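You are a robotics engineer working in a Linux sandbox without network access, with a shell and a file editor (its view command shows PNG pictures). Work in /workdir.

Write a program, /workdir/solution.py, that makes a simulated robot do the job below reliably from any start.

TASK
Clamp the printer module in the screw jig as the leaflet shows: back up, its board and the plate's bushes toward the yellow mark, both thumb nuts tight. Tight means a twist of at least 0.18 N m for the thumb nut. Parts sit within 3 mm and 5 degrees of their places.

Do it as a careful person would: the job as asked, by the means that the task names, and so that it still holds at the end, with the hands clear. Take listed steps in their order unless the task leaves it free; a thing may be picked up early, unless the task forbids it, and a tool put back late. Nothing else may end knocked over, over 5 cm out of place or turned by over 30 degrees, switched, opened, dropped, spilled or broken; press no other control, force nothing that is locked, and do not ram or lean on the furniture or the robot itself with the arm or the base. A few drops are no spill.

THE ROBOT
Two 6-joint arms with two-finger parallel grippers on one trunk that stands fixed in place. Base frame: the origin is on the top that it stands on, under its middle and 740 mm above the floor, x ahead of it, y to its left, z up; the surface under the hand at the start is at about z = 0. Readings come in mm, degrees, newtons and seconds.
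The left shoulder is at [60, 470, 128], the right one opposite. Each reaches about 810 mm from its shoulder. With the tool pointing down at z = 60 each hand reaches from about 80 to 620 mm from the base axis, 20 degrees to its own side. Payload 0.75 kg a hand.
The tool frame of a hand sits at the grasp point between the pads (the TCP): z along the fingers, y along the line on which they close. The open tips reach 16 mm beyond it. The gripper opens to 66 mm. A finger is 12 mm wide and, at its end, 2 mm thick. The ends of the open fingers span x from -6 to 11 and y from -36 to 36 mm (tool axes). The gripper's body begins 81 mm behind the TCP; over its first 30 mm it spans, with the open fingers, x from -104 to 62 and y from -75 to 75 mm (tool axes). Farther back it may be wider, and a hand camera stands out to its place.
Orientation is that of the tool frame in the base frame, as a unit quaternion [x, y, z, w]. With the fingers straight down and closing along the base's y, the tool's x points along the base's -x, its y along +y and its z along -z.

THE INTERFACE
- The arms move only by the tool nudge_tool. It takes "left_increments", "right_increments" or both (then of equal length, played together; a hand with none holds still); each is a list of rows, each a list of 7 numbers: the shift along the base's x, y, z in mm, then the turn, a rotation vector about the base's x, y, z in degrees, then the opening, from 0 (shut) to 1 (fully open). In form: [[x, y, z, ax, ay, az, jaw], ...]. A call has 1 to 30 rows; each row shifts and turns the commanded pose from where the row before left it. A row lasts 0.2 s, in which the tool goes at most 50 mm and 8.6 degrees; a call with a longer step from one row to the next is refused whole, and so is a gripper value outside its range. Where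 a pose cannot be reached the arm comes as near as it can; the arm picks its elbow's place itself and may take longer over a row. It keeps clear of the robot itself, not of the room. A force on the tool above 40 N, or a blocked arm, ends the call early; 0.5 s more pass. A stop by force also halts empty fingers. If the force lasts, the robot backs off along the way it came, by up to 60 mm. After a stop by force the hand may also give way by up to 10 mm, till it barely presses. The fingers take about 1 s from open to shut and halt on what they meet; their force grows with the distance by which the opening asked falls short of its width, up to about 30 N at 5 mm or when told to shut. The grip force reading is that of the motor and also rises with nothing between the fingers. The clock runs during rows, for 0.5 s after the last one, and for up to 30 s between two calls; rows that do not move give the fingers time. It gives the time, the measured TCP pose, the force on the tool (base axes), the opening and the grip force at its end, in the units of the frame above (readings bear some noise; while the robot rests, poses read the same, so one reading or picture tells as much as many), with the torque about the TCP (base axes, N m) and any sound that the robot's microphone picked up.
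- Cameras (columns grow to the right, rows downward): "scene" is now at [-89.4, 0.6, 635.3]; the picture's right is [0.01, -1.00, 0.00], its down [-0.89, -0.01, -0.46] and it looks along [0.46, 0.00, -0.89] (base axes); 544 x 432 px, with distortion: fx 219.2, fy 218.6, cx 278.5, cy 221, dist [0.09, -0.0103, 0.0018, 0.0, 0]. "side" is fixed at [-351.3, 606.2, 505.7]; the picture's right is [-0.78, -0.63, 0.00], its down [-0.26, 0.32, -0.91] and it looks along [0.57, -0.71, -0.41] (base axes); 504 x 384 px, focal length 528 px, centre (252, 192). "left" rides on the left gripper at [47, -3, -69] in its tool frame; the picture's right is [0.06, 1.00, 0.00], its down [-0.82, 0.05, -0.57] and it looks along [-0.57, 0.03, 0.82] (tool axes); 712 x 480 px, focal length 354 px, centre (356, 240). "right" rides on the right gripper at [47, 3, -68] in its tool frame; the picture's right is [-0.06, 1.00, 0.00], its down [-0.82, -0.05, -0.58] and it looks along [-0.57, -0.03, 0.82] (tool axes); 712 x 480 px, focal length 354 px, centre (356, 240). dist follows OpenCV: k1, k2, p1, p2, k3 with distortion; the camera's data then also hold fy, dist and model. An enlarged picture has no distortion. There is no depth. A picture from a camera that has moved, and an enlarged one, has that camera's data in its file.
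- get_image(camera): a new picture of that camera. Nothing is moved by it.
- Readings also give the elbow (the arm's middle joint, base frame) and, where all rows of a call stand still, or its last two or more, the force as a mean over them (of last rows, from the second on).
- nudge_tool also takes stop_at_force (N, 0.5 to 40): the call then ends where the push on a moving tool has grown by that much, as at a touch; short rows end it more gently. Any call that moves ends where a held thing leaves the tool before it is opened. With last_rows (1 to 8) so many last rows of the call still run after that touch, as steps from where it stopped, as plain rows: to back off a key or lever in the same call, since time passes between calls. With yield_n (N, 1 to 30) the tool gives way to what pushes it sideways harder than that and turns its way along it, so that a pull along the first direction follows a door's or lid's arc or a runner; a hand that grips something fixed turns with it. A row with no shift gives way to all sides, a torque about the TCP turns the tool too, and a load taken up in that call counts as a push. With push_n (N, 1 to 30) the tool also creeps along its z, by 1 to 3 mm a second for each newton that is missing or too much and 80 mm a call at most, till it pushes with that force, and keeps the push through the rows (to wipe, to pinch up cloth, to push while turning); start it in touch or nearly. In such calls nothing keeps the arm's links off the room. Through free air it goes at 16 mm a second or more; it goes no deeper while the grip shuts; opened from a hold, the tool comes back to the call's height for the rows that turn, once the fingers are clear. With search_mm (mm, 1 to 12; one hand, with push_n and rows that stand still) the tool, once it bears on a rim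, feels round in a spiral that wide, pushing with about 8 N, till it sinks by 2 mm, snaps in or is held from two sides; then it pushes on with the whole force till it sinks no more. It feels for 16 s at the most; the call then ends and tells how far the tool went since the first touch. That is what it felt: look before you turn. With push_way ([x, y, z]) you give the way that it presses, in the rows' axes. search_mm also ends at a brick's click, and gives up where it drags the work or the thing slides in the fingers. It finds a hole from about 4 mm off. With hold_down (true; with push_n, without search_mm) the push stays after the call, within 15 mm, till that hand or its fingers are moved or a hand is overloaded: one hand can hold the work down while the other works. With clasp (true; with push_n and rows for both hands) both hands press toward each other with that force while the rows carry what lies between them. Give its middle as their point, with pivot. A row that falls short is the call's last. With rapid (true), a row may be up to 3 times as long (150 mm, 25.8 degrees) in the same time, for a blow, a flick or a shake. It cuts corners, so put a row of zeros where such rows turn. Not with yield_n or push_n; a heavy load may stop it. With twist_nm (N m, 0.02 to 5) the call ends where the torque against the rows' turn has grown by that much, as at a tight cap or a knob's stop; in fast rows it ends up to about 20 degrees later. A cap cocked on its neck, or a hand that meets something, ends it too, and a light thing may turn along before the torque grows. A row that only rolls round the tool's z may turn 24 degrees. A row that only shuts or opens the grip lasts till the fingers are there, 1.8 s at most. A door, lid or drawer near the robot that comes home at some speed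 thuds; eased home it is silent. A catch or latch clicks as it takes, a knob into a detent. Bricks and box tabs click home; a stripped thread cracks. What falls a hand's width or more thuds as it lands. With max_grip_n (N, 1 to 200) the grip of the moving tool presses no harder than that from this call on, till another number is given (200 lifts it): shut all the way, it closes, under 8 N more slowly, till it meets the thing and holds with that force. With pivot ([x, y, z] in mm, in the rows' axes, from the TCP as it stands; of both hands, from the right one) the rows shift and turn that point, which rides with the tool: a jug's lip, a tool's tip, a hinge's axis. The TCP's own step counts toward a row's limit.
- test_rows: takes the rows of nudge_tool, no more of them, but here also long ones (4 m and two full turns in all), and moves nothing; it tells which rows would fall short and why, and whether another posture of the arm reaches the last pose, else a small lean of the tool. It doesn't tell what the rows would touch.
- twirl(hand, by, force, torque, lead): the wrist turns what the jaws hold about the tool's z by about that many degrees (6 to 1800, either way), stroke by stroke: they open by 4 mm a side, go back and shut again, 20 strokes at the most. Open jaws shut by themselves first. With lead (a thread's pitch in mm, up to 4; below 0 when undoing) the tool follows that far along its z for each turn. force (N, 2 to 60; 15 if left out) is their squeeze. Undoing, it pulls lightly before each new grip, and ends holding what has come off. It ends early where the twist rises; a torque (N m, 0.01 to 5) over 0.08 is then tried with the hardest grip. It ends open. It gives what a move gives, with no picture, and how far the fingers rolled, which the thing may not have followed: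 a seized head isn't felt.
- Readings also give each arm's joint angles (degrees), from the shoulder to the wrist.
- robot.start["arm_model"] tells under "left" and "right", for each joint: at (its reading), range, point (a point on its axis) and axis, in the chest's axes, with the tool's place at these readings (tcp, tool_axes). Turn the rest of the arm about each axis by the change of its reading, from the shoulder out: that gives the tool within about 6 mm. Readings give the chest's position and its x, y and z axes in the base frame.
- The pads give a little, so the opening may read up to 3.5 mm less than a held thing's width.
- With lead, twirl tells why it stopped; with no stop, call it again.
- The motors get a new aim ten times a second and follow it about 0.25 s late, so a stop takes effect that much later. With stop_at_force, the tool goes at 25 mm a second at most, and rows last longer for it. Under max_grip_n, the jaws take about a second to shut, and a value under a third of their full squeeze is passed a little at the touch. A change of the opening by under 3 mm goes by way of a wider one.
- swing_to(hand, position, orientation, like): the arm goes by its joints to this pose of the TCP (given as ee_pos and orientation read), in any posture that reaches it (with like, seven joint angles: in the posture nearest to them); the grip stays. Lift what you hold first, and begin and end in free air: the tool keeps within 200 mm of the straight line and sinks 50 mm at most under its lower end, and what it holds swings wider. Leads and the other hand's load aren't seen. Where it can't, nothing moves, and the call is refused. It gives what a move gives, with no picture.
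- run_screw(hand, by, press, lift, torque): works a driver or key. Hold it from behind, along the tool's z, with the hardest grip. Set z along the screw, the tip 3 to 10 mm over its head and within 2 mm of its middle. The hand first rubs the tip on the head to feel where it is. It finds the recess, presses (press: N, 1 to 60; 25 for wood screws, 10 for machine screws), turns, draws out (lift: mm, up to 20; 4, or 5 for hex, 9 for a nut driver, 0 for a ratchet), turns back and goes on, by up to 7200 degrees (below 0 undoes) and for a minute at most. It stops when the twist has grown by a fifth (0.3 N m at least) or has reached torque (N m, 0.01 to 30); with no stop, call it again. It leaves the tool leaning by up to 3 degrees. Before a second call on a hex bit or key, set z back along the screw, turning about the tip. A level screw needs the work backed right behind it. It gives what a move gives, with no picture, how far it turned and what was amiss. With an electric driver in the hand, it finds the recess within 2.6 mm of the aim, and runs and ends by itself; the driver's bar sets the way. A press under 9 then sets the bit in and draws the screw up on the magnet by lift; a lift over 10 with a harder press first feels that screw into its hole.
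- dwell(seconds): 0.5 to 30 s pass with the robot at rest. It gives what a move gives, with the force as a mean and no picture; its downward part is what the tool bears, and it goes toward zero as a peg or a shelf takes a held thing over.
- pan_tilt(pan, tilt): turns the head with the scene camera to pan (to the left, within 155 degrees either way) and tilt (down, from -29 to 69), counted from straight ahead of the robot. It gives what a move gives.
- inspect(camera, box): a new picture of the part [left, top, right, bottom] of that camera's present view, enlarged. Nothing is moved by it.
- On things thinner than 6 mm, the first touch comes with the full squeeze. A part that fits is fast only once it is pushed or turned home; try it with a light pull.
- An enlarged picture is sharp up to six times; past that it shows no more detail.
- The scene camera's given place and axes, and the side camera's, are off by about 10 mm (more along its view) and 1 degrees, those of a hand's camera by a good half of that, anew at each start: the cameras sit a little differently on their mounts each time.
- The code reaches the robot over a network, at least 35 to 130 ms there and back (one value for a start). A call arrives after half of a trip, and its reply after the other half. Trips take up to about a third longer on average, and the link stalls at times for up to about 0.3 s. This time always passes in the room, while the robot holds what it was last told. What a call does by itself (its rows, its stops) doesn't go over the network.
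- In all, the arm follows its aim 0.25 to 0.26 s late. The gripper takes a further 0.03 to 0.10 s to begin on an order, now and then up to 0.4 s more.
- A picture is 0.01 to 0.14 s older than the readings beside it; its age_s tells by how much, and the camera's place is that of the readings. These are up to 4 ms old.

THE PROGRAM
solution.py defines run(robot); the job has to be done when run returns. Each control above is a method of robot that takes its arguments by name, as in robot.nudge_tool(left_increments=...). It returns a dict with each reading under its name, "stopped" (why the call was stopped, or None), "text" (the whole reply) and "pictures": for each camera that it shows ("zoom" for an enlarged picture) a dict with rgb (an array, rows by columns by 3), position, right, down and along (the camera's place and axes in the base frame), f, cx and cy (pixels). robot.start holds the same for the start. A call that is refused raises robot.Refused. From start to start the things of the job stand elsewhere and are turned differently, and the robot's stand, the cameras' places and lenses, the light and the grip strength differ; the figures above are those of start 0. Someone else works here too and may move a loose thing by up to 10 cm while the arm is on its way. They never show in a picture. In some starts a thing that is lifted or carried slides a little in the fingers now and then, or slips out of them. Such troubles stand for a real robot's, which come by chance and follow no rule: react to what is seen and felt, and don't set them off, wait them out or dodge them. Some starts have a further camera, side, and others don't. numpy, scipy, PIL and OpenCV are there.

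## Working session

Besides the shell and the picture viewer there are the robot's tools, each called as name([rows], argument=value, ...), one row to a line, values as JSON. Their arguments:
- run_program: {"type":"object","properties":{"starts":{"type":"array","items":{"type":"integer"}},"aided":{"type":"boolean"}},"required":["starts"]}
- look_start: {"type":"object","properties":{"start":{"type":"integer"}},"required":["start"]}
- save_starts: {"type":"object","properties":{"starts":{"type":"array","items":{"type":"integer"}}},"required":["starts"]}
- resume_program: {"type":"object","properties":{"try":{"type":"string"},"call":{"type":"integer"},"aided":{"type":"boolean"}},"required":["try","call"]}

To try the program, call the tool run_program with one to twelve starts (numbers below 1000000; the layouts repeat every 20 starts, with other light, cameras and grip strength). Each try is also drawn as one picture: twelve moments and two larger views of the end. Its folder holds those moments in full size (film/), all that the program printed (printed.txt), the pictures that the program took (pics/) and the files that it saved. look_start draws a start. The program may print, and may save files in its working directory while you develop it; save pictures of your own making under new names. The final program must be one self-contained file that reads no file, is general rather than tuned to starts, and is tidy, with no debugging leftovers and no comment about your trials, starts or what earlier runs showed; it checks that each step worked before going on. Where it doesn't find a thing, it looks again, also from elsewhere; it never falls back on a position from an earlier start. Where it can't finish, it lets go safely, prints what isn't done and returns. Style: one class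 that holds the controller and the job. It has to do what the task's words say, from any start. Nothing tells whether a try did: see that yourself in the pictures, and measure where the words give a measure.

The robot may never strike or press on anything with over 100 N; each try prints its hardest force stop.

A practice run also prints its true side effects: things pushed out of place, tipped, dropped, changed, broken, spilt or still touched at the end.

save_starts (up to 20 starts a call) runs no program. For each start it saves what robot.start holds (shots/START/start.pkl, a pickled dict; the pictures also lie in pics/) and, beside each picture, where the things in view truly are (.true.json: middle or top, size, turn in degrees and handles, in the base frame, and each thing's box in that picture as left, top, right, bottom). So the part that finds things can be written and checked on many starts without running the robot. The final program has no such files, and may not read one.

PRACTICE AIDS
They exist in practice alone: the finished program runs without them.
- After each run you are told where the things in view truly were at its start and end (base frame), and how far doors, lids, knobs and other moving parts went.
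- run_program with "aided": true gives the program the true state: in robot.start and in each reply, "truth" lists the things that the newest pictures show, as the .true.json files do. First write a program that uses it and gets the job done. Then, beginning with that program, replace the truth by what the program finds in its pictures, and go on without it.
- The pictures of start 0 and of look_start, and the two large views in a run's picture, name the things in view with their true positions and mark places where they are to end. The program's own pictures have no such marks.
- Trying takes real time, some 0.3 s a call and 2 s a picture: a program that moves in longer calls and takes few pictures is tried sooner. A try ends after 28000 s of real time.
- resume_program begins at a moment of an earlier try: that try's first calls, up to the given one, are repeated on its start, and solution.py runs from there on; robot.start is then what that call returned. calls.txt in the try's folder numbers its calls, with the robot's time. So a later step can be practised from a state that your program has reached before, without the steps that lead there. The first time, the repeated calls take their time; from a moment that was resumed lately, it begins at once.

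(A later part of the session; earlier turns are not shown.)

```bash
cd /workdir; sed -n 1,470p src/c_job.py
```

```text
# ---------------------------------------------------------------- the controller and the job

HANDS = ("left", "right")
NUTS = ("nut 1", "nut 2")
LOOSE = ("nest", "module", "plate") + NUTS
FRAMES = HANDS + ("head", "left camera", "right camera", "scene camera", "jig", "leaflet") + LOOSE
SLOT = {name: slice(6 * n, 6 * n + 6) for n, name in enumerate(FRAMES)}
PARK = {"left": pose((340, 370, 236)) @ DOWN, "right": pose((340, -370, 236)) @ DOWN}
TRAVEL = 112.0      # height of the TCP that clears the jig with a thing in hand
STROKE = 150.0      # how far the hand rolls to either side when it turns a nut, in degrees
TIGHT = 0.22        # the twist that a nut has to bear, in N m
PITCH = 1.0         # of the studs' thread
RELAY = 4.0         # the cost of a move above which the part is first put down elsewhere
TIPPING = 82.0      # by how many degrees a hand can tip a toppled thing in one move
MAST_ROOM = 215.0   # how far from the mast the hand keeps on a long way
ELBOW_ROOM = 492.0  # how far to the side an elbow can always go
ON_TABLE = spread((8, 8, 0.2), (0.1, 0.1, 6))
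SHIFTED = spread(4, 6)
SLID = spread((2, 0.3, 2.5), (2.5, 5, 1.5))     # in the tool's axes, about the pads

# By how many degrees friction and sag keep each joint's aim off it after it has turned down, and up.
LAGS = np.array([[-0.12, -0.47, -0.85, -0.17, -0.25, -0.15], [0.12, -0.12, 0.1, 0.17, 0.25, 0.15]])
SHOULDER_LAG = 0.0042       # more degrees for each mm of reach, when it lifts


def kind_of(name):
    return KINDS[name.split()[0]]


def upright(at):
    return at[2, 2] > 0.6


def shape_of(name, at):
    return kind_of(name).model if upright(at) else kind_of(name).toppled


class Job:
    """Keeps one estimate of where the hands, the cameras and the things are, and does the job with it.

    Each frame hangs on a parent by a pose; a hand's unknowns are the errors of its joint readings.
    Every picture corrects them all, by their joint covariance."""

    def __init__(self, robot):
        self.robot, self.reply = robot, robot.start
        self.parent, self.within, self.done, self.tight = {}, {}, {}, set()
        self.tries, self.strains, self.failed = dict.fromkeys(LOOSE, 0), {}, []
        self.doubt = np.zeros((6 * len(FRAMES), 6 * len(FRAMES)))
        self.arms = {hand: self.new_arm(hand) for hand in HANDS}
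        self.overview = self.masks = self.move = None
        self.gains = white_balance(robot.start["pictures"]["scene"]["rgb"])
        self.put("head", None, np.eye(4), spread(0, 0))
        self.put("scene camera", "head", np.eye(4), spread((9, 9, 15), 0.8))
        for hand, arm in self.arms.items():
            self.put(hand + " camera", hand, arm.mount, spread((3.5, 3.5, 7), 0.4))
            self.loosen(hand, np.diag(np.radians([2.5] * 6) ** 2))

    def new_arm(self, hand):
        start = self.robot.start
        model, chest = start["arm_model"][hand], np.array(start["chest position"])
        axes, tool = np.array(model["axis"])[JOINTS], pose(model["tcp"] + chest)
        tool[:3, :3] = Rotation.from_matrix(np.transpose(model["tool_axes"])).as_matrix()
        lens = prepare(start["pictures"][hand])
        arm = SimpleNamespace(points=np.array(model["point"])[JOINTS] + chest, tool=tool,
                              axes=axes / np.linalg.norm(axes, axis=1)[:, None], rest=np.radians(model["at"])[JOINTS],
                              limits=np.radians(model["range"])[JOINTS], offsets=np.zeros(6), habit=np.zeros((2, 6)),
                              opening=66.0, width=start[hand + "_grip_width"], lens=lens, aim_known=False,
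                              calibrated=False, drags=[], room=ELBOW_ROOM, mount=inv(self.reading(hand)) @ lens.given)
        arm.angles = arm.aim = solve(arm, self.reading(hand), arm.rest)
        arm.sense = np.sign(chain(arm, arm.angles)[1][5, 5])
        return arm

    # ------------------------------------------------------------ the estimate

    def locate(self, name):
        """A frame's pose in the base frame, and how it moves with the unknowns."""
        slope = np.zeros((6, len(self.doubt)))
        if name is None:
            return np.eye(4), slope
        if name in HANDS:
            arm = self.arms[name]
            at, slope[:, SLOT[name]] = chain(arm, arm.angles + arm.offsets)
            return at, slope
        at, slope = self.locate(self.parent[name])
        slope = adjoint(inv(self.within[name])) @ slope
        slope[:, SLOT[name]] += np.eye(6)
        return at @ self.within[name], slope

    def between(self, frame, name):
        """The pose of name in frame, and how it moves with the unknowns."""
        (first, first_slope), (second, second_slope) = self.locate(frame), self.locate(name)
        at = inv(first) @ second
        return at, second_slope - adjoint(inv(at)) @ first_slope

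    def where(self, name, frame=None):
        return self.between(frame, name)[0]

    def on_jig(self, name):
        return np.linalg.norm(self.where(name, "jig")[:2, 3]) < 80

    def loosen(self, name, doubt):
        self.doubt[SLOT[name], SLOT[name]] += doubt

    def put(self, name, parent, at, doubt):
        """Forgets what was known of a frame and sets it anew."""
        self.parent[name], self.within[name] = parent, at
        self.doubt[SLOT[name]] = self.doubt[:, SLOT[name]] = 0
        self.loosen(name, doubt)

    def forget(self, name):
        self.parent.pop(name, None)
        self.within.pop(name, None)

    def hang(self, name, parent, doubt):
        """From now on a thing moves with this parent; the change may have shifted it by the doubt."""
        change = np.eye(len(self.doubt))
        at, change[SLOT[name]] = self.between(parent, name)
        self.parent[name], self.within[name] = parent, at
        self.doubt = change @ self.doubt @ change.T
        self.loosen(name, doubt)

    def expect(self, frame, name):
        """Where name should be seen in frame, the doubt about that, and the gain for what is seen."""
        at, slope = self.between(frame, name)
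        doubt = slope @ self.doubt @ slope.T + spread(0.15, 0.12)
        return at, doubt, self.doubt @ slope.T @ np.linalg.inv(doubt), slope

    def learn(self, frame, name, seen):
        """Takes in a fit of name in frame."""
        guess, doubt, gain, slope = self.expect(frame, name)
        shift = slope @ gain @ np.linalg.solve(np.linalg.inv(doubt) + seen.info, seen.pull)
        for _ in range(3):
            at, _, step_gain, _ = self.expect(frame, name)
            step = step_gain @ twist(inv(at) @ guess @ pose(shift[:3], shift[3:]))
            for hand, arm in self.arms.items():
                arm.offsets = arm.offsets + step[SLOT[hand]]
            for other in self.within:
                self.within[other] = self.within[other] @ pose(step[SLOT[other]][:3], step[SLOT[other]][3:])
        _, doubt, gain, _ = self.expect(frame, name)
        self.doubt -= gain @ (doubt - np.linalg.inv(np.linalg.inv(doubt) + seen.info)) @ gain.T
        self.doubt = (self.doubt + self.doubt.T) / 2

    # ------------------------------------------------------------ seeing

    def model(self, name):
        if name in HANDS:
            return fingers(self.arms[name].width)
        return LEAFLET if name == "leaflet" else shape_of(name, self.where(name))

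    def picture(self, camera, part=None):
        """A new view from a camera, or of a part of its picture, enlarged."""
        if part is None:
            picture = self.robot.get_image(camera=camera)["pictures"][camera]
        else:
            picture = self.robot.inspect(camera=camera, box=[int(edge) for edge in part])["pictures"]["zoom"]
        view = prepare(picture, self.gains if camera == "scene" else 1)
        view.camera = camera + " camera"
        if camera == "scene":
            self.within["head"] = view.given
        return view

    def examine(self, view, name, slack=0):
        """The fit of a thing in a view, near where it is expected; slack is a further doubt about its pose."""
        guess, doubt = self.expect(view.camera, name)[:2]
        doubt = doubt + spread(0.6, 0.5) + slack
        near = [other for other in HANDS + ("jig",) + LOOSE if other != name and (
            view.camera == other + " camera"
            or other in self.within and np.linalg.norm(self.where(other, name)[:3, 3]) < 200)]
        resting = [other for other in self.within if self.parent[other] not in HANDS and view.camera != "scene camera"]
        frames = {other: name if name in resting and other in resting else view.camera for other in near}
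        others = [(self.model(other), self.where(other, frame), frame == name) for other, frame in frames.items()]
        seen = fit(view, self.model(name), guess, doubt, others)
        miss = twist(inv(guess) @ seen.at)
        seen.surprise = np.sqrt(miss @ np.linalg.solve(doubt, miss))
        seen.good = seen.support > 0.55 and seen.count >= 16 and seen.surprise < 7
        return seen

    def sight(self, view, name):
        """Whether the view shows a thing about where it is expected; if so, the estimate takes it in."""
        seen = self.examine(view, name)
        if seen.good:
            self.learn(view.camera, name, seen)
        return seen.good

    def follow_up(self, view, name, slack=SHIFTED):
        """Whether the view shows a thing where it is expected or, if that fits clearly better, within the slack."""
        seen = self.examine(view, name)
        shifted = seen if seen.good and seen.support > 0.92 else self.examine(view, name, slack)
        if shifted.good and shifted.support > seen.good * seen.support + 0.06:
            self.loosen(name, slack)
            seen = shifted
        if seen.good:
            self.learn(view.camera, name, seen)
        return seen.good

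    def close_view(self, point):
        """An enlarged view from the head of what is round a point."""
        x, y = project(self.overview, apply(self.where(None, "scene camera"), point))
        half = np.array([1.26, 1]) * 125 * self.overview.f / np.linalg.norm(point - self.where("head")[:3, 3])
        x, y = np.clip((x, y), half, self.overview.size - half)
        return self.picture("scene", (x - half[0], y - half[1], x + half[0], y + half[1]))

    def resting(self, name, view, spot):
        """The likeliest poses of a thing that rests at a spot, each with its doubt; a nut may rest on the plate."""
        camera, found = self.where("scene camera"), []
        for group in kind_of(name).rests:
            model = shape_of(name, group[0])
            found += matches(view, camera, model, spot, group, 0)[:4]
            for floor in (PLATE_TOP, HANDLE_TOP) if name in NUTS and "plate" in self.done else ():
                found += [at for at in matches(view, camera, model, spot, group, floor)[:4]
                          if gap_to(PLATE, apply(self.where(None, "plate") @ at, model.corners)) < 2]
        turns = [adjoint(pose(turn=twist(at)[3:])) for at in found]
        return [(at, turn.T @ ON_TABLE @ turn) for at, turn in zip(found, turns)]

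    def tumbled(self, name, view, spot):
        """The likeliest poses of a thing that lies anyhow at a spot, each with its doubt."""
        camera, taken, found = self.where("scene camera"), 2 if name in NUTS else 5, []
        at_jig = np.all(np.abs(apply(self.where(None, "jig"), spot)[:2]) < 125)
        for floor in (8, PLATE_TOP if "plate" in self.done else 40) if at_jig else (0,):
            for group in kind_of(name).tumbles:
                for at in matches(view, camera, shape_of(name, group[0]), spot, group, floor)[:taken]:
                    eye = np.r_[(inv(at) @ camera)[:3, 3], 0, 0, 0]
                    found.append((at, spread(4, 9) + np.outer(eye, eye) * (0.025 if at_jig else 0.008) ** 2))
        return found

    def find(self, name, last):
        """Finds a thing among the patches of its colour, round where it last was and in the overview."""
        kind, views, spots = kind_of(name), {}, []
        twins = [self.where(other, "scene camera") for other in self.within if name in NUTS and other in NUTS]
        for masks in [table_colours(self.close_view(spot), self.where("scene camera")) for spot in last] + [self.masks]:
            spots += [(x, y, 10) for x, y, _ in patches(masks, kind.colour, kind.size)
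                      if all(np.hypot(x - spot[0], y - spot[1]) > 8 for spot in spots)]
        best = SimpleNamespace(rating=0.55, guess=None)
        for tumbled in (False, True) if "jig" in self.within else (False,):
            for spot in spots + last:
                if best.rating > 0.78:
                    break
                if spot not in views:
                    views[spot] = self.close_view(np.array(spot))
                for guess, doubt in (self.tumbled if tumbled else self.resting)(name, views[spot], np.array(spot)):
                    self.put(name, None, guess, doubt)
                    seen = self.examine(views[spot], name)
                    rating = seen.support - tumbled * (0.08 + 0.02 * (1 - guess[2, 2]))
                    if seen.good and seen.count > 24 and rating > best.rating and not any(
                            in_line(twin, seen.at) for twin in twins):
                        best = SimpleNamespace(rating=rating, guess=guess, doubt=doubt, seen=seen)
        if best.guess is None:
            self.forget(name)
            return False
        self.put(name, None, best.guess, best.doubt)
        self.learn("scene camera", name, best.seen)
        return True

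    def look_round(self, pan=0, tilt=60):
        """With the hands out of the way, takes an overview of the table."""
        for hand in HANDS:
            self.park(hand)
        self.call("pan_tilt", pan=pan, tilt=tilt)
        self.overview = self.picture("scene")
        self.masks = table_colours(self.overview, self.where("scene camera"))
        for x, y, turn in patches(self.masks, "white", (20, 400), front=True)[:1]:
            self.put("leaflet", None, level(x, y, 0, turn), spread(0, 0))
        for arm in self.arms.values() if pan == 0 else ():
            edge = mat_edge(self.overview, self.where("scene camera"), np.sign(arm.points[1, 1]))
            arm.room = max(ELBOW_ROOM, edge - 115)

    def survey(self):
        """Finds the jig and the parts that are not yet in it, from other angles if need be."""
        names = ["jig"] * ("jig" not in self.within) + [name for name in LOOSE if name not in self.done]
        last = {name: [tuple(self.where(name)[:3, 3] * (1, 1, 0))] if name in self.within else [] for name in names}
        for name in names:
            self.forget(name)
        for pan, tilt in ((0, 60), (25, 55), (-25, 55), (0, 69)):
            self.look_round(pan, tilt)
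            names = [name for name in names if not self.find(name, last[name])]
            if not names:
                break

    def calibrate(self, hand):
        """Learns from the look of the fingers how the hand's camera really sits."""
        arm = self.arms[hand]
        for opening in (20, 66):
            self.grip(hand, opening)
            arm.calibrated |= self.sight(self.picture(hand), hand)

    # ------------------------------------------------------------ moving

    def reading(self, hand):
        at = pose(self.reply[hand + "_ee_pos"])
        at[:3, :3] = Rotation.from_quat(self.reply[hand + "_orientation"]).as_matrix()
        return at

    def call(self, control, **arguments):
        """Works a control and takes in the readings; the farther an arm has gone, the less its errors are known."""
        self.reply = getattr(self.robot, control)(**arguments)
        for hand, arm in self.arms.items():
            moved = twist(inv(chain(arm, arm.angles)[0]) @ self.reading(hand))
            drift = 0.2 ** 2 * np.linalg.norm(moved[:3]) / 100 + 0.1 ** 2 * np.linalg.norm(moved[3:])
            self.loosen(hand, np.eye(6) * np.radians(1) ** 2 * drift)
            read = np.radians(self.reply[hand + "_joint angles"])[JOINTS]
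            angles = solve(arm, self.reading(hand), read)
            arm.angles, arm.width = read if angles is None else angles, self.reply[hand + "_grip_width"]
        return self.reply

    def posture(self, hand, target, slack=0):
        """The joint readings with which the tool truly is at the target, or None if that is out of easy reach.

        With slack the elbow may be so many degrees straighter, and so many mm farther out."""
        arm = self.arms[hand]
        angles = solve(arm, target, arm.rest)
        if angles is None or abs(joint(arm, angles, 2)[1]) > arm.room + slack:
            return None
        angles = angles - arm.offsets
        within = np.all(np.abs(angles - arm.limits.mean(1)) < np.ptp(arm.limits, axis=1) / 2 - np.radians(5))
        return angles if within and angles[2] > np.radians(27 - slack) and abs(angles[3]) < 1.3 else None

    def lags(self, hand, angles):
        """How far each joint's aim is off it after it has turned down, and after it has turned up."""
        arm, lags = self.arms[hand], LAGS.copy()
        lags[0, 1] -= SHOULDER_LAG * np.hypot(*(joint(arm, angles, 4) - arm.points[1])[:2])
        return np.radians(lags) + arm.habit

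    def nudge(self, hand, rows, aim, **options):
        """Plays rows that lead the arm's aim to these joint angles. Whether nothing stopped them."""
        arm = self.arms[hand]
        for first in range(0, len(rows), 30):
            part = [[*row, arm.opening / 66] for row in rows[first:first + 30]]
            reply = self.call("nudge_tool", **{hand + "_increments": part}, **options)
            arm.aim_known &= not reply["stopped"] and "out of reach" not in reply["text"]
            if reply["stopped"]:
                arm.aim = arm.angles
                return False
        arm.aim = aim
        return True

    def drive(self, hand, aims):
        """Leads the arm's aim through these joint angles, a row each or as many as it takes."""
        arm, rows = self.arms[hand], []
        poses = [chain(arm, angles)[0] for angles in [arm.aim] + aims]
        for a, b in zip(poses, poses[1:]):
            row = np.r_[b[:3, 3] - a[:3, 3], np.degrees(a[:3, :3] @ twist(inv(a) @ b)[3:])]
            parts = int(max(np.linalg.norm(row[:3]) / 48, np.linalg.norm(row[3:]) / 8.4)) + 1
            rows += [row / parts] * parts
        if not self.nudge(hand, rows, aims[-1]):
            raise RuntimeError(f"the {hand} arm was stopped")

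    def follow(self, hand, path, free=True):
        """Leads the joints along a path, each aimed ahead by its lag; moves in free air refine the lags."""
        arm, aims, each = self.arms[hand], [], np.arange(6)
        last, lag, way, run = arm.angles, arm.aim - arm.angles, np.zeros(6, int), np.zeros(6)
        for angles in path:
            moves, up = np.abs(angles - last) > np.radians(0.06), (angles > last).astype(int)
            run = np.where(moves, run * (up == way) + np.abs(angles - last), run)
            way, last = np.where(moves, up, way), np.where(moves, angles, last)
            lag = np.where(run > 0, self.lags(hand, angles)[way, each], lag)
            aims.append(angles + lag)
        self.drive(hand, aims + aims[-1:])
        if free and arm.aim_known:
            short = np.clip(path[-1] - arm.angles, -0.006, 0.006)
            arm.habit[way, each] += 0.4 * short * np.minimum(1, run / np.radians(0.5))

    def step(self, hand, target, speed=35, free=True):
        """One move toward a true pose, straight where the mast and the elbow allow. Gives what is left to go."""
        arm, want = self.arms[hand], self.posture(hand, target, 11)
        if want is None:
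            raise RuntimeError(f"the {hand} hand cannot reach where it has to go")
        if not arm.aim_known and self.where(hand)[2, 3] > TRAVEL - 12:
            self.renew_aim(hand)
        start, miss, path = arm.angles, want - arm.angles, []
        ends = [chain(arm, angles)[0][:3, 3] for angles in (start, want)]
        length, radii = np.linalg.norm(ends[1] - ends[0]), [np.hypot(*end[:2]) for end in ends]
        rows = int(1.5 * max(length / speed, np.degrees(np.abs(miss).max()) / 7)) + 2
        for share in (1 - np.cos(np.linspace(0, np.pi, rows + 1)[1:])) / 2:
            plain = start + share * miss
            at = chain(arm, plain)[0]
            at[:3, 3] = ends[0] + share * (ends[1] - ends[0])
            room = np.interp(share, (0, 1), radii) + 0.3 * max(0, length - 100) * np.sin(np.pi * share)
            at[:2, 3] *= max(1, min(room, MAST_ROOM) / np.hypot(*at[:2, 3]))
            straight = solve(arm, at, plain)
            blends = () if straight is None else np.linspace(straight, plain, 11)
            path.append(next((angles for angles in blends if abs(joint(arm, angles, 2)[1]) < arm.room + 5), plain))
        self.follow(hand, path, free)
        return self.left_to(hand, target)

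    def left_to(self, hand, target):
        """The shift and the turn, in the base's axes, from the finger tips to where the target puts them."""
        at = self.where(hand)
        return np.r_[apply(target, TIP) - apply(at, TIP), np.degrees(at[:3, :3] @ twist(inv(at) @ target)[3:])]

    def go(self, hand, target, within=1.0, tries=4, speed=35):
        """Moves straight to a true pose, again and again until the hand is within so many mm, or a little above."""
        for n in range(tries + 1):
            left = self.left_to(hand, target)
            miss = np.linalg.norm(left * (1, 1, 0.4 if left[2] < 0 else 1, 0.6, 0.6, 0.8))
            if miss < within or n == tries:
                break
            self.step(hand, target, speed)
        if miss > within + 5 and tries > 1:
            self.arms[hand].aim_known = False
            raise RuntimeError(f"the {hand} hand does not get where it has to go")

    def rise(self, hand):
        """Draws the hand straight up, slowly at first, to a height that clears everything."""
        for up, speed in ((20, 8), (TRAVEL, 35)):
            at = self.where(hand)
            if at[2, 3] < TRAVEL - 5:
                self.step(hand, self.feasible(hand, raised(at, min(up, TRAVEL - at[2, 3]))), speed)

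    def travel(self, hand, target, within=3.0):
        """Goes to a true pose by way of a height that clears the things on the table, and renews its aim there."""
        if np.linalg.norm(self.left_to(hand, target)[[0, 1, 3, 4, 5]]) > 25:
            self.rise(hand)
            self.arms[hand].aim_known = False
            if target[2, 3] < TRAVEL - 5:
                self.go(hand, self.feasible(hand, raised(target, TRAVEL - target[2, 3])), 6, 2)
        self.go(hand, target, within)

    def park(self, hand):
        if np.linalg.norm(self.left_to(hand, PARK[hand])[:3]) > 60:
            self.travel(hand, PARK[hand], 10)

    def renew_aim(self, hand):
        """Swings the arm to where it is, which makes its aim known."""
        arm = self.arms[hand]
        aim = arm.angles + self.lags(hand, arm.angles).mean(0)
        at = chain(arm, aim)[0]
        with suppress(self.robot.Refused):
            self.call("swing_to", hand=hand, position=at[:3, 3].tolist(), like=self.reply[hand + "_joint angles"],
                      orientation=Rotation.from_matrix(at[:3, :3]).as_quat().tolist())
            arm.aim_known, arm.habit = not self.reply["stopped"], arm.habit - arm.habit.mean(0) / 2
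            arm.aim = aim if arm.aim_known else arm.angles
            if not arm.aim_known:
                raise RuntimeError(f"the {hand} arm was stopped")

    def feasible(self, hand, target):
        """The target, leaning toward the shoulder or away from it as far as is needed to reach it."""
        toward = self.arms[hand].points[1] - target[:3, 3]
        axis = np.cross((0, 0, 1), toward) / np.hypot(*toward[:2])
        for lean in np.radians(sorted(range(-24, 41, 4), key=abs)):
            at = pose(target[:3, 3]) @ pose(turn=axis * lean) @ pose(-target[:3, 3]) @ target
            if self.posture(hand, at) is not None:
                return at
        return target

    def grip(self, hand, opening):
        arm = self.arms[hand]
        arm.opening = float(np.clip(opening, 0, 66))
        self.drive(hand, [arm.aim] * 2)

    def jog(self, hand, turn):
        """Turns single joints a little while friction holds the others; one that has stuck is pulled on harder."""
        arm = self.arms[hand]
        (down, up), lag = self.lags(hand, arm.angles), arm.aim - arm.angles
        lag = np.where(turn > 0, np.maximum(lag, up), np.where(turn < 0, np.minimum(lag, down), (down + up) / 2))
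        self.drive(hand, [arm.angles + lag + share * turn for share in (0.3, 0.7, 1, 1)])

    def wound(self, hand):
        """How far the hand's aim is rolled about its z, in degrees."""
        return self.arms[hand].sense * np.degrees(self.arms[hand].aim[5])

    def roll(self, hand, to, pace, **options):
        """Rolls the hand about its z, by so many degrees a row, till it is wound so far. Whether it got there."""
        arm, by = self.arms[hand], to - self.wound(hand)
        rows = int(abs(by) / pace) + 1
        row = np.r_[0, 0, 0, chain(arm, arm.aim)[0][:3, 2] * by / rows]
        return self.nudge(hand, [row] * rows, np.r_[arm.aim[:5], arm.sense * np.radians(to)], **options)

    def ease(self, hand):
```

```bash
cd /workdir; sed -n 470,930p src/c_job.py
```

```text
    def ease(self, hand):
        """Takes the strain off the joints, which their friction then holds where they are."""
        arm = self.arms[hand]
        self.drive(hand, [arm.angles + self.lags(hand, arm.angles).mean(0)] * 2)

    # ------------------------------------------------------------ planning

    def clearance(self, target, opening, without):
        """How far the hand at this pose stays from everything but this thing."""
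        points, gaps = apply(target, hand_points(opening)), []
        for name in ("jig", "leaflet") + LOOSE:
            if name in self.within and name != without:
                model, at = self.model(name), self.where(name)
                gaps += [gap_to(model, apply(inv(at), points)), gap_to(HAND, apply(inv(target) @ at, model.corners))]
        return min(gaps + [gap_to(ROBOT, points), points[:, 2].min() + 3])

    def strain(self, hand, target, opening, without):
        """A cost for working at this pose: it grows with a straight elbow or wrist, a wound-up hand and things near."""
        key = hand, opening, without, tuple(target.round(3).flat)
        if key not in self.strains:
            gap = self.clearance(target, opening, without)
            low = self.posture(hand, target) if gap > -6 else None
            high = None if low is None else self.posture(hand, target @ pose((0, 0, -28)), 7)
            barred = high is None or low[4] < np.radians(22) or gap_to(
                ROBOT, np.linspace(joint(self.arms[hand], high, 2), joint(self.arms[hand], high, 4), 10)) < 60
            self.strains[key] = np.inf if barred else (
                (max(0, 55 - np.degrees(min(low[2], high[2]))) + max(0, 40 - np.degrees(low[4]))) / 10
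                + (low[5] / 2.4) ** 4 + max(0, 8 - gap) ** 2 / 20)
        return self.strains[key]

    def plan(self, name, at, frame, places, options):
        """The cheapest move that takes a thing from this pose to one of the places in the frame."""
        kind, base, best = kind_of(name), self.where(frame), SimpleNamespace(cost=np.inf)
        for hand in HANDS:
            for grasp, cost in options:
                cost += sum(move.hand == hand and move.grasp is grasp for move in self.failed)
                if cost < best.cost:
                    cost += self.strain(hand, at @ grasp, kind.opening, name)
                for place in places:
                    if cost >= best.cost:
                        break
                    total = cost + self.strain(hand, base @ place @ grasp, kind.width + 6, name) * (1.5 if frame else 1)
                    if total < best.cost:
                        best = SimpleNamespace(cost=total, hand=hand, name=name, grasp=grasp, frame=frame, place=place)
        return best

    def spots(self, name, count=3, apart=50):
        """Poses for a thing on free mat, where both hands reach best."""
        mat = cv2.medianBlur(self.masks["mat"].astype(np.uint8), 5)
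        free = cv2.distanceTransform(mat, cv2.DIST_L2, 5) * GRID > np.hypot(*kind_of(name).size) / 2 + 18
        reach = np.max([np.linalg.norm(TABLE - arm.points[1, :2], axis=2) for arm in self.arms.values()], 0)
        reach[~free | (np.linalg.norm(TABLE, axis=2) < 125)] = np.inf
        found = []
        while len(found) < count and np.isfinite(reach.min()):
            found.append(TABLE[np.unravel_index(reach.argmin(), reach.shape)])
            reach[np.linalg.norm(TABLE - found[-1], axis=2) < apart] = np.inf
        return [level(*spot, 0, turn) for spot in found for turn in range(0, 360, 45)]

    def righting(self, name):
        """The move that puts a toppled thing down anew, tipped back as far as a hand can lean, or else in more room."""
        kind, at, spots, moves = kind_of(name), self.where(name), self.spots(name, 6, 100), []
        tilt = np.degrees(np.arccos(np.clip(at[2, 2], -1, 1)))
        on_end, last = lying(kind, pitched(90)), lying(kind, pitched(90 - TIPPING))
        onward = [self.plan(name, spot @ on_end, None, [spot @ last], tippers(kind, pitched(90))) for spot in spots]
        spots = [spot for spot, move in zip(spots, onward) if all(move.cost <= other.cost + RELAY for other in onward)]
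        for spin in [level(0, 0, 0, way) for way in kind.ways]:
            x_rise, y_rise = (at @ inv(spin))[2, :2]
            if x_rise < 0.1 and abs(y_rise) < 0.14:
                for after, delay in ((max(0, tilt - TIPPING), 0), (tilt, 2 * RELAY)):
                    places = [spot @ lying(kind, pitched(after) @ spin) for spot in spots]
                    options = [(grasp, cost + delay) for grasp, cost in tippers(kind, pitched(tilt) @ spin)]
                    moves.append(self.plan(name, at, None, places, options))
        if all(move.cost > 6 * RELAY for move in moves):
            raise RuntimeError(f"no hand can turn the {name} upright")
        return min(moves, key=lambda move: move.cost)

    def next_move(self):
        """The move that brings the next part to the jig, or first to where a hand can take it there."""
        left = [name for name in LOOSE if name not in self.done]
        kind, self.strains = kind_of(left[0]), {}
        if left[0] in NUTS:
            studs = [[stud @ level(0, 0, 0, turn) for turn in range(0, 360, 30)] for stud in kind.places
                     if all(stud[0, 3] != place[0, 3] for place in self.done.values())]
            choices = [list(zip(order, studs)) for order in (left, left[::-1])[:len(left)]]
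        else:
            choices = [[(left[0], kind.places)]]
        for name in ["jig"] + [name for name, _ in choices[0]]:
            if name not in self.within:
                raise RuntimeError(f"the {name} is not to be seen")
        plans = [[(self.plan(name, self.where(name), "jig", places, kind.grasps), name, places)
                  for name, places in choice] for choice in choices]
        direct, name, places = min(min(plans, key=lambda plan: sum(min(move.cost, 2 * RELAY) for move, _, _ in plan)),
                                   key=lambda entry: (not self.on_jig(entry[1]), entry[0].cost))
        if direct.cost < RELAY:
            return direct
        self.look_round()
        if kind.ways and not upright(self.where(name)):
            return self.righting(name)
        spots = self.spots(name)
        onward = [self.plan(name, spot, "jig", places, kind.grasps).cost for spot in spots]
        spots = [spot for spot, cost in zip(spots, onward) if cost < min(min(onward) + 1, direct.cost - RELAY / 2)]
        relay = self.plan(name, self.where(name), None, spots, kind.grasps + kind.lifts)
        if min(relay.cost, direct.cost) > 4 * RELAY:
            raise RuntimeError(f"no hand can take the {name} to the jig")
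        return relay if relay.cost + RELAY / 2 < direct.cost else direct

    # ------------------------------------------------------------ handling

    def above(self, move, height, back=0.0):
        """The tool's pose on its way to a grasp, so far from it and so far to the camera's side."""
        aside = kind_of(move.name).slant * min(height, 26) * upright(self.where(move.name))
        return self.where(move.name) @ pose((0, aside, 0)) @ move.grasp @ pose((back, 0, -height))

    def look_over(self, move):
        """Brings the open hand down toward a thing, looking at it on the way."""
        hand, name = move.hand, move.name
        self.park(HANDS[hand == "left"])
        self.arms[hand].opening, self.move = kind_of(name).opening, move
        for height, back in ((130, 35), (65, 20), (30, 0)):
            target = self.feasible(hand, self.above(move, height, back))
            (self.go if height < 100 else self.travel)(hand, target, 1.5 + height / 25)
            view = self.picture(hand)
            if self.on_jig(name):
                self.sight(view, "jig")
            if not self.follow_up(view, name):
                raise RuntimeError(f"the {name} is not where it was")

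    def pick(self, move):
        """Takes the thing that the hand is over, and lifts it a little."""
        hand, name = move.hand, move.name
        self.go(hand, self.above(move, 25), 1.4, 3, 15)
        target = self.above(move, 0)
        for allowed in (6, 3.5, 3.5):
            left = self.step(hand, target, 8, free=False)
            if left[2] < -allowed:
                raise RuntimeError(f"the fingers do not get round the {name}")
            if np.linalg.norm(left[:3] * (1, 1, 0.5)) < 1.5:
                break
        self.ease(hand)
        move.origin = self.where(name)
        self.hang(name, hand, spread(1.2, 1.5))
        self.grip(hand, 0)
        self.go(hand, raised(self.where(hand), 25), 3, 1, 12)
        self.check_hold(move, self.picture(hand))

    def holds(self, move):
        """Whether the fingers have shut on something as wide as the thing."""
        arm = self.arms[move.hand]
        return arm.opening == 0 and abs(arm.width - kind_of(move.name).width) < 7

    def check_hold(self, move, view):
        """Makes sure that the thing is still in the hand; the estimate follows it if it has slid."""
        self.loosen(move.name, spread(0.3, 0.4))
        pads = adjoint(self.where(move.hand, move.name) @ pose(TIP * 0.6))
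        slacks = pads @ SLID @ pads.T, SHIFTED
        if not (self.holds(move) and any(self.follow_up(view, move.name, slack) for slack in slacks)):
            raise RuntimeError(f"the {move.name} is not in the hand as it should be")

    def look_down(self, move):
        """A look at the held thing and the jig; a held nest hides it but for a stud. Whether the jig was placed."""
        view = self.picture(move.hand)
        self.check_hold(move, view)
        placed = self.sight(view, "jig") or "nest" in self.done and self.sight(view, "nest")
        if "plate" in self.done:
            placed |= self.sight(view, "plate")
        if move.name == "nest" and self.height(move) < STUD_TOP - BED:
            near = np.array([np.copysign(STUD, self.where(move.hand, "jig")[0, 3]), 0, STUD_TOP])
            seen = stud_top(view, self.where("jig", view.camera), near)
            if seen.good:
                self.learn(view.camera, "jig", seen)
        return placed

    def over(self, move, up=0.0, across=(0, 0)):
        """The tool's pose that brings the held thing above its place."""
        return raised(self.where(move.frame) @ move.place @ self.where(move.hand, move.name), up, across)

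    def height(self, move):
        return self.where(move.name, move.frame)[2, 3] - move.place[2, 3]

    def lookouts(self, move, up):
        """Two shifts from above a thing's place from which the camera best sees the jig past the held thing."""
        hand, camera, rated = move.hand, move.hand + " camera", []
        others = ([(self.model(other), self.where(other, camera), False) for other in (hand, move.name)]
                  + [(self.model(other), self.where(other, "jig"), True) for other in self.done])
        for across in [(reach * np.cos(a), reach * np.sin(a)) for reach in (40, 80) for a in np.arange(8) * np.pi / 4]:
            at = self.over(move, up, across)
            if self.posture(hand, at) is not None and self.clearance(at, 66, move.name) > 8:
                jig = inv(at @ self.where(camera, hand)) @ self.where("jig")
                vague = max(vagueness(self.arms[hand].lens, jig @ level(5 * s, 5 * s, 0), others) for s in SIDES)
                rated.append((vague, across))
        last = [across for _, across in sorted(rated, key=lambda entry: entry[0] + np.hypot(*entry[1]) / 130)][:1]
        return [across for _, across in sorted(rated) if np.hypot(*np.subtract(across, last[0])) > 60][:1] + last

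    def approach(self, move):
        """Brings the held thing over its place in the jig, by way of looks from around it, and higher if need be."""
        hand, low, placed = move.hand, max(STUD_TOP + 16 - move.place[2, 3], 26), []
        for up in (low, low + 40, low + 80):
            for across in self.lookouts(move, up) or [(0, 0)]:
                (self.go if placed else self.travel)(hand, self.feasible(hand, self.over(move, up, across)), 4)
                placed.append(self.look_down(move))
            if any(placed):
                self.go(hand, self.feasible(hand, self.over(move, low)), 4)
                self.look_down(move)
                return
        raise RuntimeError(f"the jig is not to be seen past the {move.name}")

    def trim(self, move, up, shift):
        """Turns the wrist's joints till the shoulder alone will bring the held thing to this height over its place."""
        last, share = np.zeros(3), np.ones(3)
        for _ in range(8):
            at, slope = self.between(move.frame, move.name)
            miss = twist(inv(at) @ raised(move.place, up, shift)) * (1, 1, 1, 1, 1, move.name not in NUTS)
            turn = np.linalg.solve(slope[[0, 1, 2, 5], SLOT[move.hand]][:, [1, 3, 4, 5]], miss[[0, 1, 2, 5]])[1:]
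            turn *= np.abs(turn) > np.radians((0.11, 0.1, 0.25))
            if not turn.any():
                break
            last, share = turn, np.where(turn * last < 0, share / 2, share)
            self.jog(move.hand, np.r_[0, 0, 0, share * turn])

    def dip(self, move, by):
        """Lowers the held thing a little by the shoulder alone, or lifts it."""
        at, slope = self.locate(move.name)
        self.jog(move.hand, np.eye(6)[1] * by / -(at[2, :3] @ slope[:3, SLOT[move.hand]])[1])

    def lower(self, move, up, push=1.0):
        """Lowers the held thing to this height. Whether it got there before the shoulder's aim led by push degrees."""
        arm = self.arms[move.hand]
        for _ in range(14):
            gap, aside = self.height(move) - up, (self.where(move.name, move.frame) - move.place)[:2, 3]
            strain = (arm.aim - arm.angles - self.lags(move.hand, arm.angles)[1])[1]
            if gap < 0.5 or strain > np.radians(push) or np.hypot(*aside) > 6:
                break
            self.dip(move, min(gap + 0.5, 4))
        return gap < 0.5

    def seat(self, move):
        """Lowers the held thing straight till it bears on its place; the module would skid if pressed into the nest."""
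        height = self.height(move)
        for up in np.linspace(height, 2, int(height / 8) + 2)[1:] if height > 4 else ():
            if self.step(move.hand, self.over(move, up), 8, free=False)[2] < -5:
                break
        self.lower(move, 1.6 if move.frame and move.name == "module" else -5)

    def slide_in(self, move):
        """Lowers the held thing past the rim and on to its place. Whether it got there."""
        if not self.lower(move, kind_of(move.name).entry - 3.5):
            return False
        self.seat(move)
        return self.height(move) < 3

    def catch_thread(self, move):
        """Sets the held nut on its stud and turns it. Whether it then holds against a light pull."""
        self.lower(move, kind_of(move.name).entry + 2)
        self.lower(move, kind_of(move.name).entry - 3.5, push=0.3)
        self.roll(move.hand, STROKE, 12, twist_nm=TIGHT)
        height = self.height(move)
        self.dip(move, -7)
        return self.holds(move) and self.height(move) < height + 2.5

    def insert(self, move):
        """Leads the held thing into its place; where it meets a rim, lifts it, looks again and tries beside."""
        entry = kind_of(move.name).entry
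        for shift in [(0, 0)] * 3 + [(0.8 * np.cos(a), 0.8 * np.sin(a)) for a in np.arange(4) * 2.4]:
            for _ in range(3):
                self.go(move.hand, self.over(move, entry + 5), 1.6, 3, 15)
                self.look_down(move)
                if np.linalg.norm(self.left_to(move.hand, self.over(move))[[0, 1, 3, 4]]) < 2.5:
                    break
            if self.where(move.hand, move.name)[:3, 2] @ move.grasp[:3, 2] < np.cos(np.radians(11)):
                raise RuntimeError(f"the {move.name} has turned too far in the fingers")
            self.trim(move, entry, shift)
            if (self.catch_thread if move.name in NUTS else self.slide_in)(move):
                return
            self.ease(move.hand)
        raise RuntimeError(f"the {move.name} does not go into its place")

    def stroke(self, move):
        """Takes a nut on its stud afresh and turns it on. Whether it has come tight."""
        hand, name = move.hand, move.name
        self.grip(hand, 41)
        self.roll(hand, -STROKE, 20, twist_nm=TIGHT)
        for up in (0,) if self.arms[hand].aim_known else (TRAVEL - move.place[2, 3] - 22, 20, 0):
            view = self.picture(hand)
            for other in ("jig", "plate", name):
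                self.sight(view, other)
            at = self.where(hand, "jig")
            turn = np.degrees(np.arctan2(-at[1, 0], -at[0, 0]))
            target = level(*move.place[:2, 3], move.place[2, 3] + max(self.height(move), 0) + 22 + up, turn) @ DOWN
            self.go(hand, self.feasible(hand, self.where("jig") @ target), 2 + up / 5, 3, 10)
        self.ease(hand)
        self.grip(hand, 0)
        if not self.holds(move):
            del self.done[name]
            raise RuntimeError(f"the {name} is not on its stud")
        start = self.wound(hand)
        stopped = not self.roll(hand, STROKE, 12, twist_nm=TIGHT)
        self.within[name] = raised(self.within[name], PITCH * (start - self.wound(hand)) / 360)
        self.loosen(name, spread((0, 0, 0.3), 0))
        if not stopped:
            self.arms[hand].drags.append(self.twisting(hand))
        tight = stopped and self.height(move) < 2 and self.bears_twist(move)
        self.ease(hand)
        return tight

    def twisting(self, hand):
        """The torque with which the hand turns clockwise, its own friction included."""
        return -self.reading(hand)[:3, 2] @ self.reply[hand + "_torque"]

    def bears_twist(self, move):
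        """Whether the held nut stands up to a slow further turn, beyond the drag felt while it ran free."""
        for _ in range(4):
            self.roll(move.hand, self.wound(move.hand) + 5, 3)
            if self.twisting(move.hand) > TIGHT + np.mean(self.arms[move.hand].drags or [0.1]):
                return True
        return False

    def tighten(self, move):
        """Runs a nut that is on its thread down, stroke by stroke, till it is tight."""
        for _ in range(12):
            if self.stroke(move):
                self.tight.add(move.name)
                break
        self.grip(move.hand, kind_of(move.name).opening)
        self.rise(move.hand)
        if move.name not in self.tight:
            raise RuntimeError(f"the {move.name} does not come tight")

    def release(self, move):
        """Eases off, opens and draws the hand up."""
        self.ease(move.hand)
        self.hang(move.name, move.frame, spread(0.7, 0.7))
        self.grip(move.hand, kind_of(move.name).opening)
        self.rise(move.hand)

    def set_down(self, move):
        """Puts the held thing on the table."""
        self.travel(move.hand, self.feasible(move.hand, self.over(move, 25)))
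        self.seat(move)
        self.release(move)

    def accept(self, name):
        """Whether a part sits well within the allowance of a place of its own; if so, it counts as done."""
        allowed = min(1.4 + 0.4 * self.tries[name], 2.8)
        for place in kind_of(name).places if name not in NUTS else ():
            off = twist(inv(place) @ self.where(name, "jig"))
            if np.hypot(*off[:2]) < allowed and off[2] < 2.8 and np.degrees(np.linalg.norm(off[3:])) < 1.6 * allowed:
                self.hang(name, "jig", spread(0, 0))
                self.done[name] = place
        return name in self.done

    def install(self, move):
        """Puts the held part in its place in the jig, and looks at how it sits."""
        hand, name = move.hand, move.name
        self.approach(move)
        self.insert(move)
        self.release(move)
        self.tries[name] += 1
        view = self.picture(hand)
        self.sight(view, "jig")
        self.loosen(name, spread((1.5, 1.5, 1), (1, 1, 2)))
        if not self.follow_up(view, name):
            raise RuntimeError(f"the {name} is not to be seen in its place")
        self.accept(name)

    def screw_on(self, move):
        """Starts the held nut on its stud, with the wrist wound back, and tightens it."""
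        arm = self.arms[move.hand]
        wound = arm.sense * np.degrees(solve(arm, self.over(move), arm.rest)[5])
        move.place = move.place @ level(0, 0, 0, wound + 100)
        self.approach(move)
        self.insert(move)
        self.ease(move.hand)
        height = kind_of(move.name).entry - 1.7
        self.put(move.name, "jig", raised(move.place, height), spread((0.2, 0.2, 0.5), 0.3))
        self.done[move.name] = move.place
        self.tighten(move)

    # ------------------------------------------------------------ the job

    def let_go(self):
        """After a setback: puts a held thing down on the table, and frees the hand."""
        move = self.move
        if move is None:
            return
        if self.parent.get(move.name) == move.hand and self.holds(move):
            self.rise(move.hand)
            grasp, self.strains = self.where(move.hand, move.name), {}
            flat = abs(move.origin[2, 3]) < 3 and move.origin[2, 2] > 0.998
            move.frame, move.place = None, move.origin if flat else min(
                self.spots(move.name) + [move.origin], key=lambda at: self.strain(move.hand, at @ grasp, 66, move.name))
            self.set_down(move)
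        else:
            self.ease(move.hand)
            self.grip(move.hand, kind_of(move.name).opening)
            self.rise(move.hand)

    def advance(self):
        """Does the next step of the job."""
        if any(name in self.done and name not in self.tight for name in NUTS):
            move = self.move
            at = self.where("jig") @ move.place @ move.grasp
            self.travel(move.hand, self.feasible(move.hand, raised(at, TRAVEL - at[2, 3])), 6)
            self.arms[move.hand].aim_known = False
            self.tighten(move)
            return
        move = self.next_move()
        self.look_over(move)
        if self.accept(move.name):
            self.rise(move.hand)
            return
        self.pick(move)
        if move.frame is None:
            self.set_down(move)
            self.survey()
        elif move.name in NUTS:
            self.screw_on(move)
        else:
            self.install(move)

    def review(self):
        """With the hands clear, looks over the jig. Gives what is not done."""
        undone = [f"the {name} is not in the jig" for name in LOOSE if name not in self.done]
        undone += [f"the {name} is not tight" for name in NUTS if name in self.done and name not in self.tight]
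        try:
            self.let_go()
            self.look_round()
        except (RuntimeError, self.robot.Refused) as trouble:
            return undone + [f"the hands may not be clear: {trouble}"]
        if self.done:
            view = self.close_view(apply(self.where("jig"), (0, 0, 30)))
            self.sight(view, "jig")
            showing = [name for name in self.done if name != "module" or "plate" not in self.done]
            undone += [f"the {name} is not to be seen in its place" for name in showing if not self.sight(view, name)]
        return undone

    def work(self):
        """Does step after step; after a setback it frees the hand, looks round again and goes on."""
        setbacks, upset = 0, True
        for _ in range(40):
            if len(self.tight) == len(NUTS) or setbacks == 12:
                break
            try:
                if upset:
                    self.let_go()
                    self.survey()
                for hand in [hand for hand in HANDS if not self.arms[hand].calibrated]:
                    self.calibrate(hand)
                self.advance()
                upset = False
            except (RuntimeError, self.robot.Refused) as trouble:
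                print("Setback:", trouble)
                setbacks, upset = setbacks + 1, True
                self.failed += [self.move] if self.move else []
        undone = self.review()
        print("Not done: " + "; ".join(undone) if undone else "The module is clamped and both nuts are tight.")


def run(robot):
    Job(robot).work()
```

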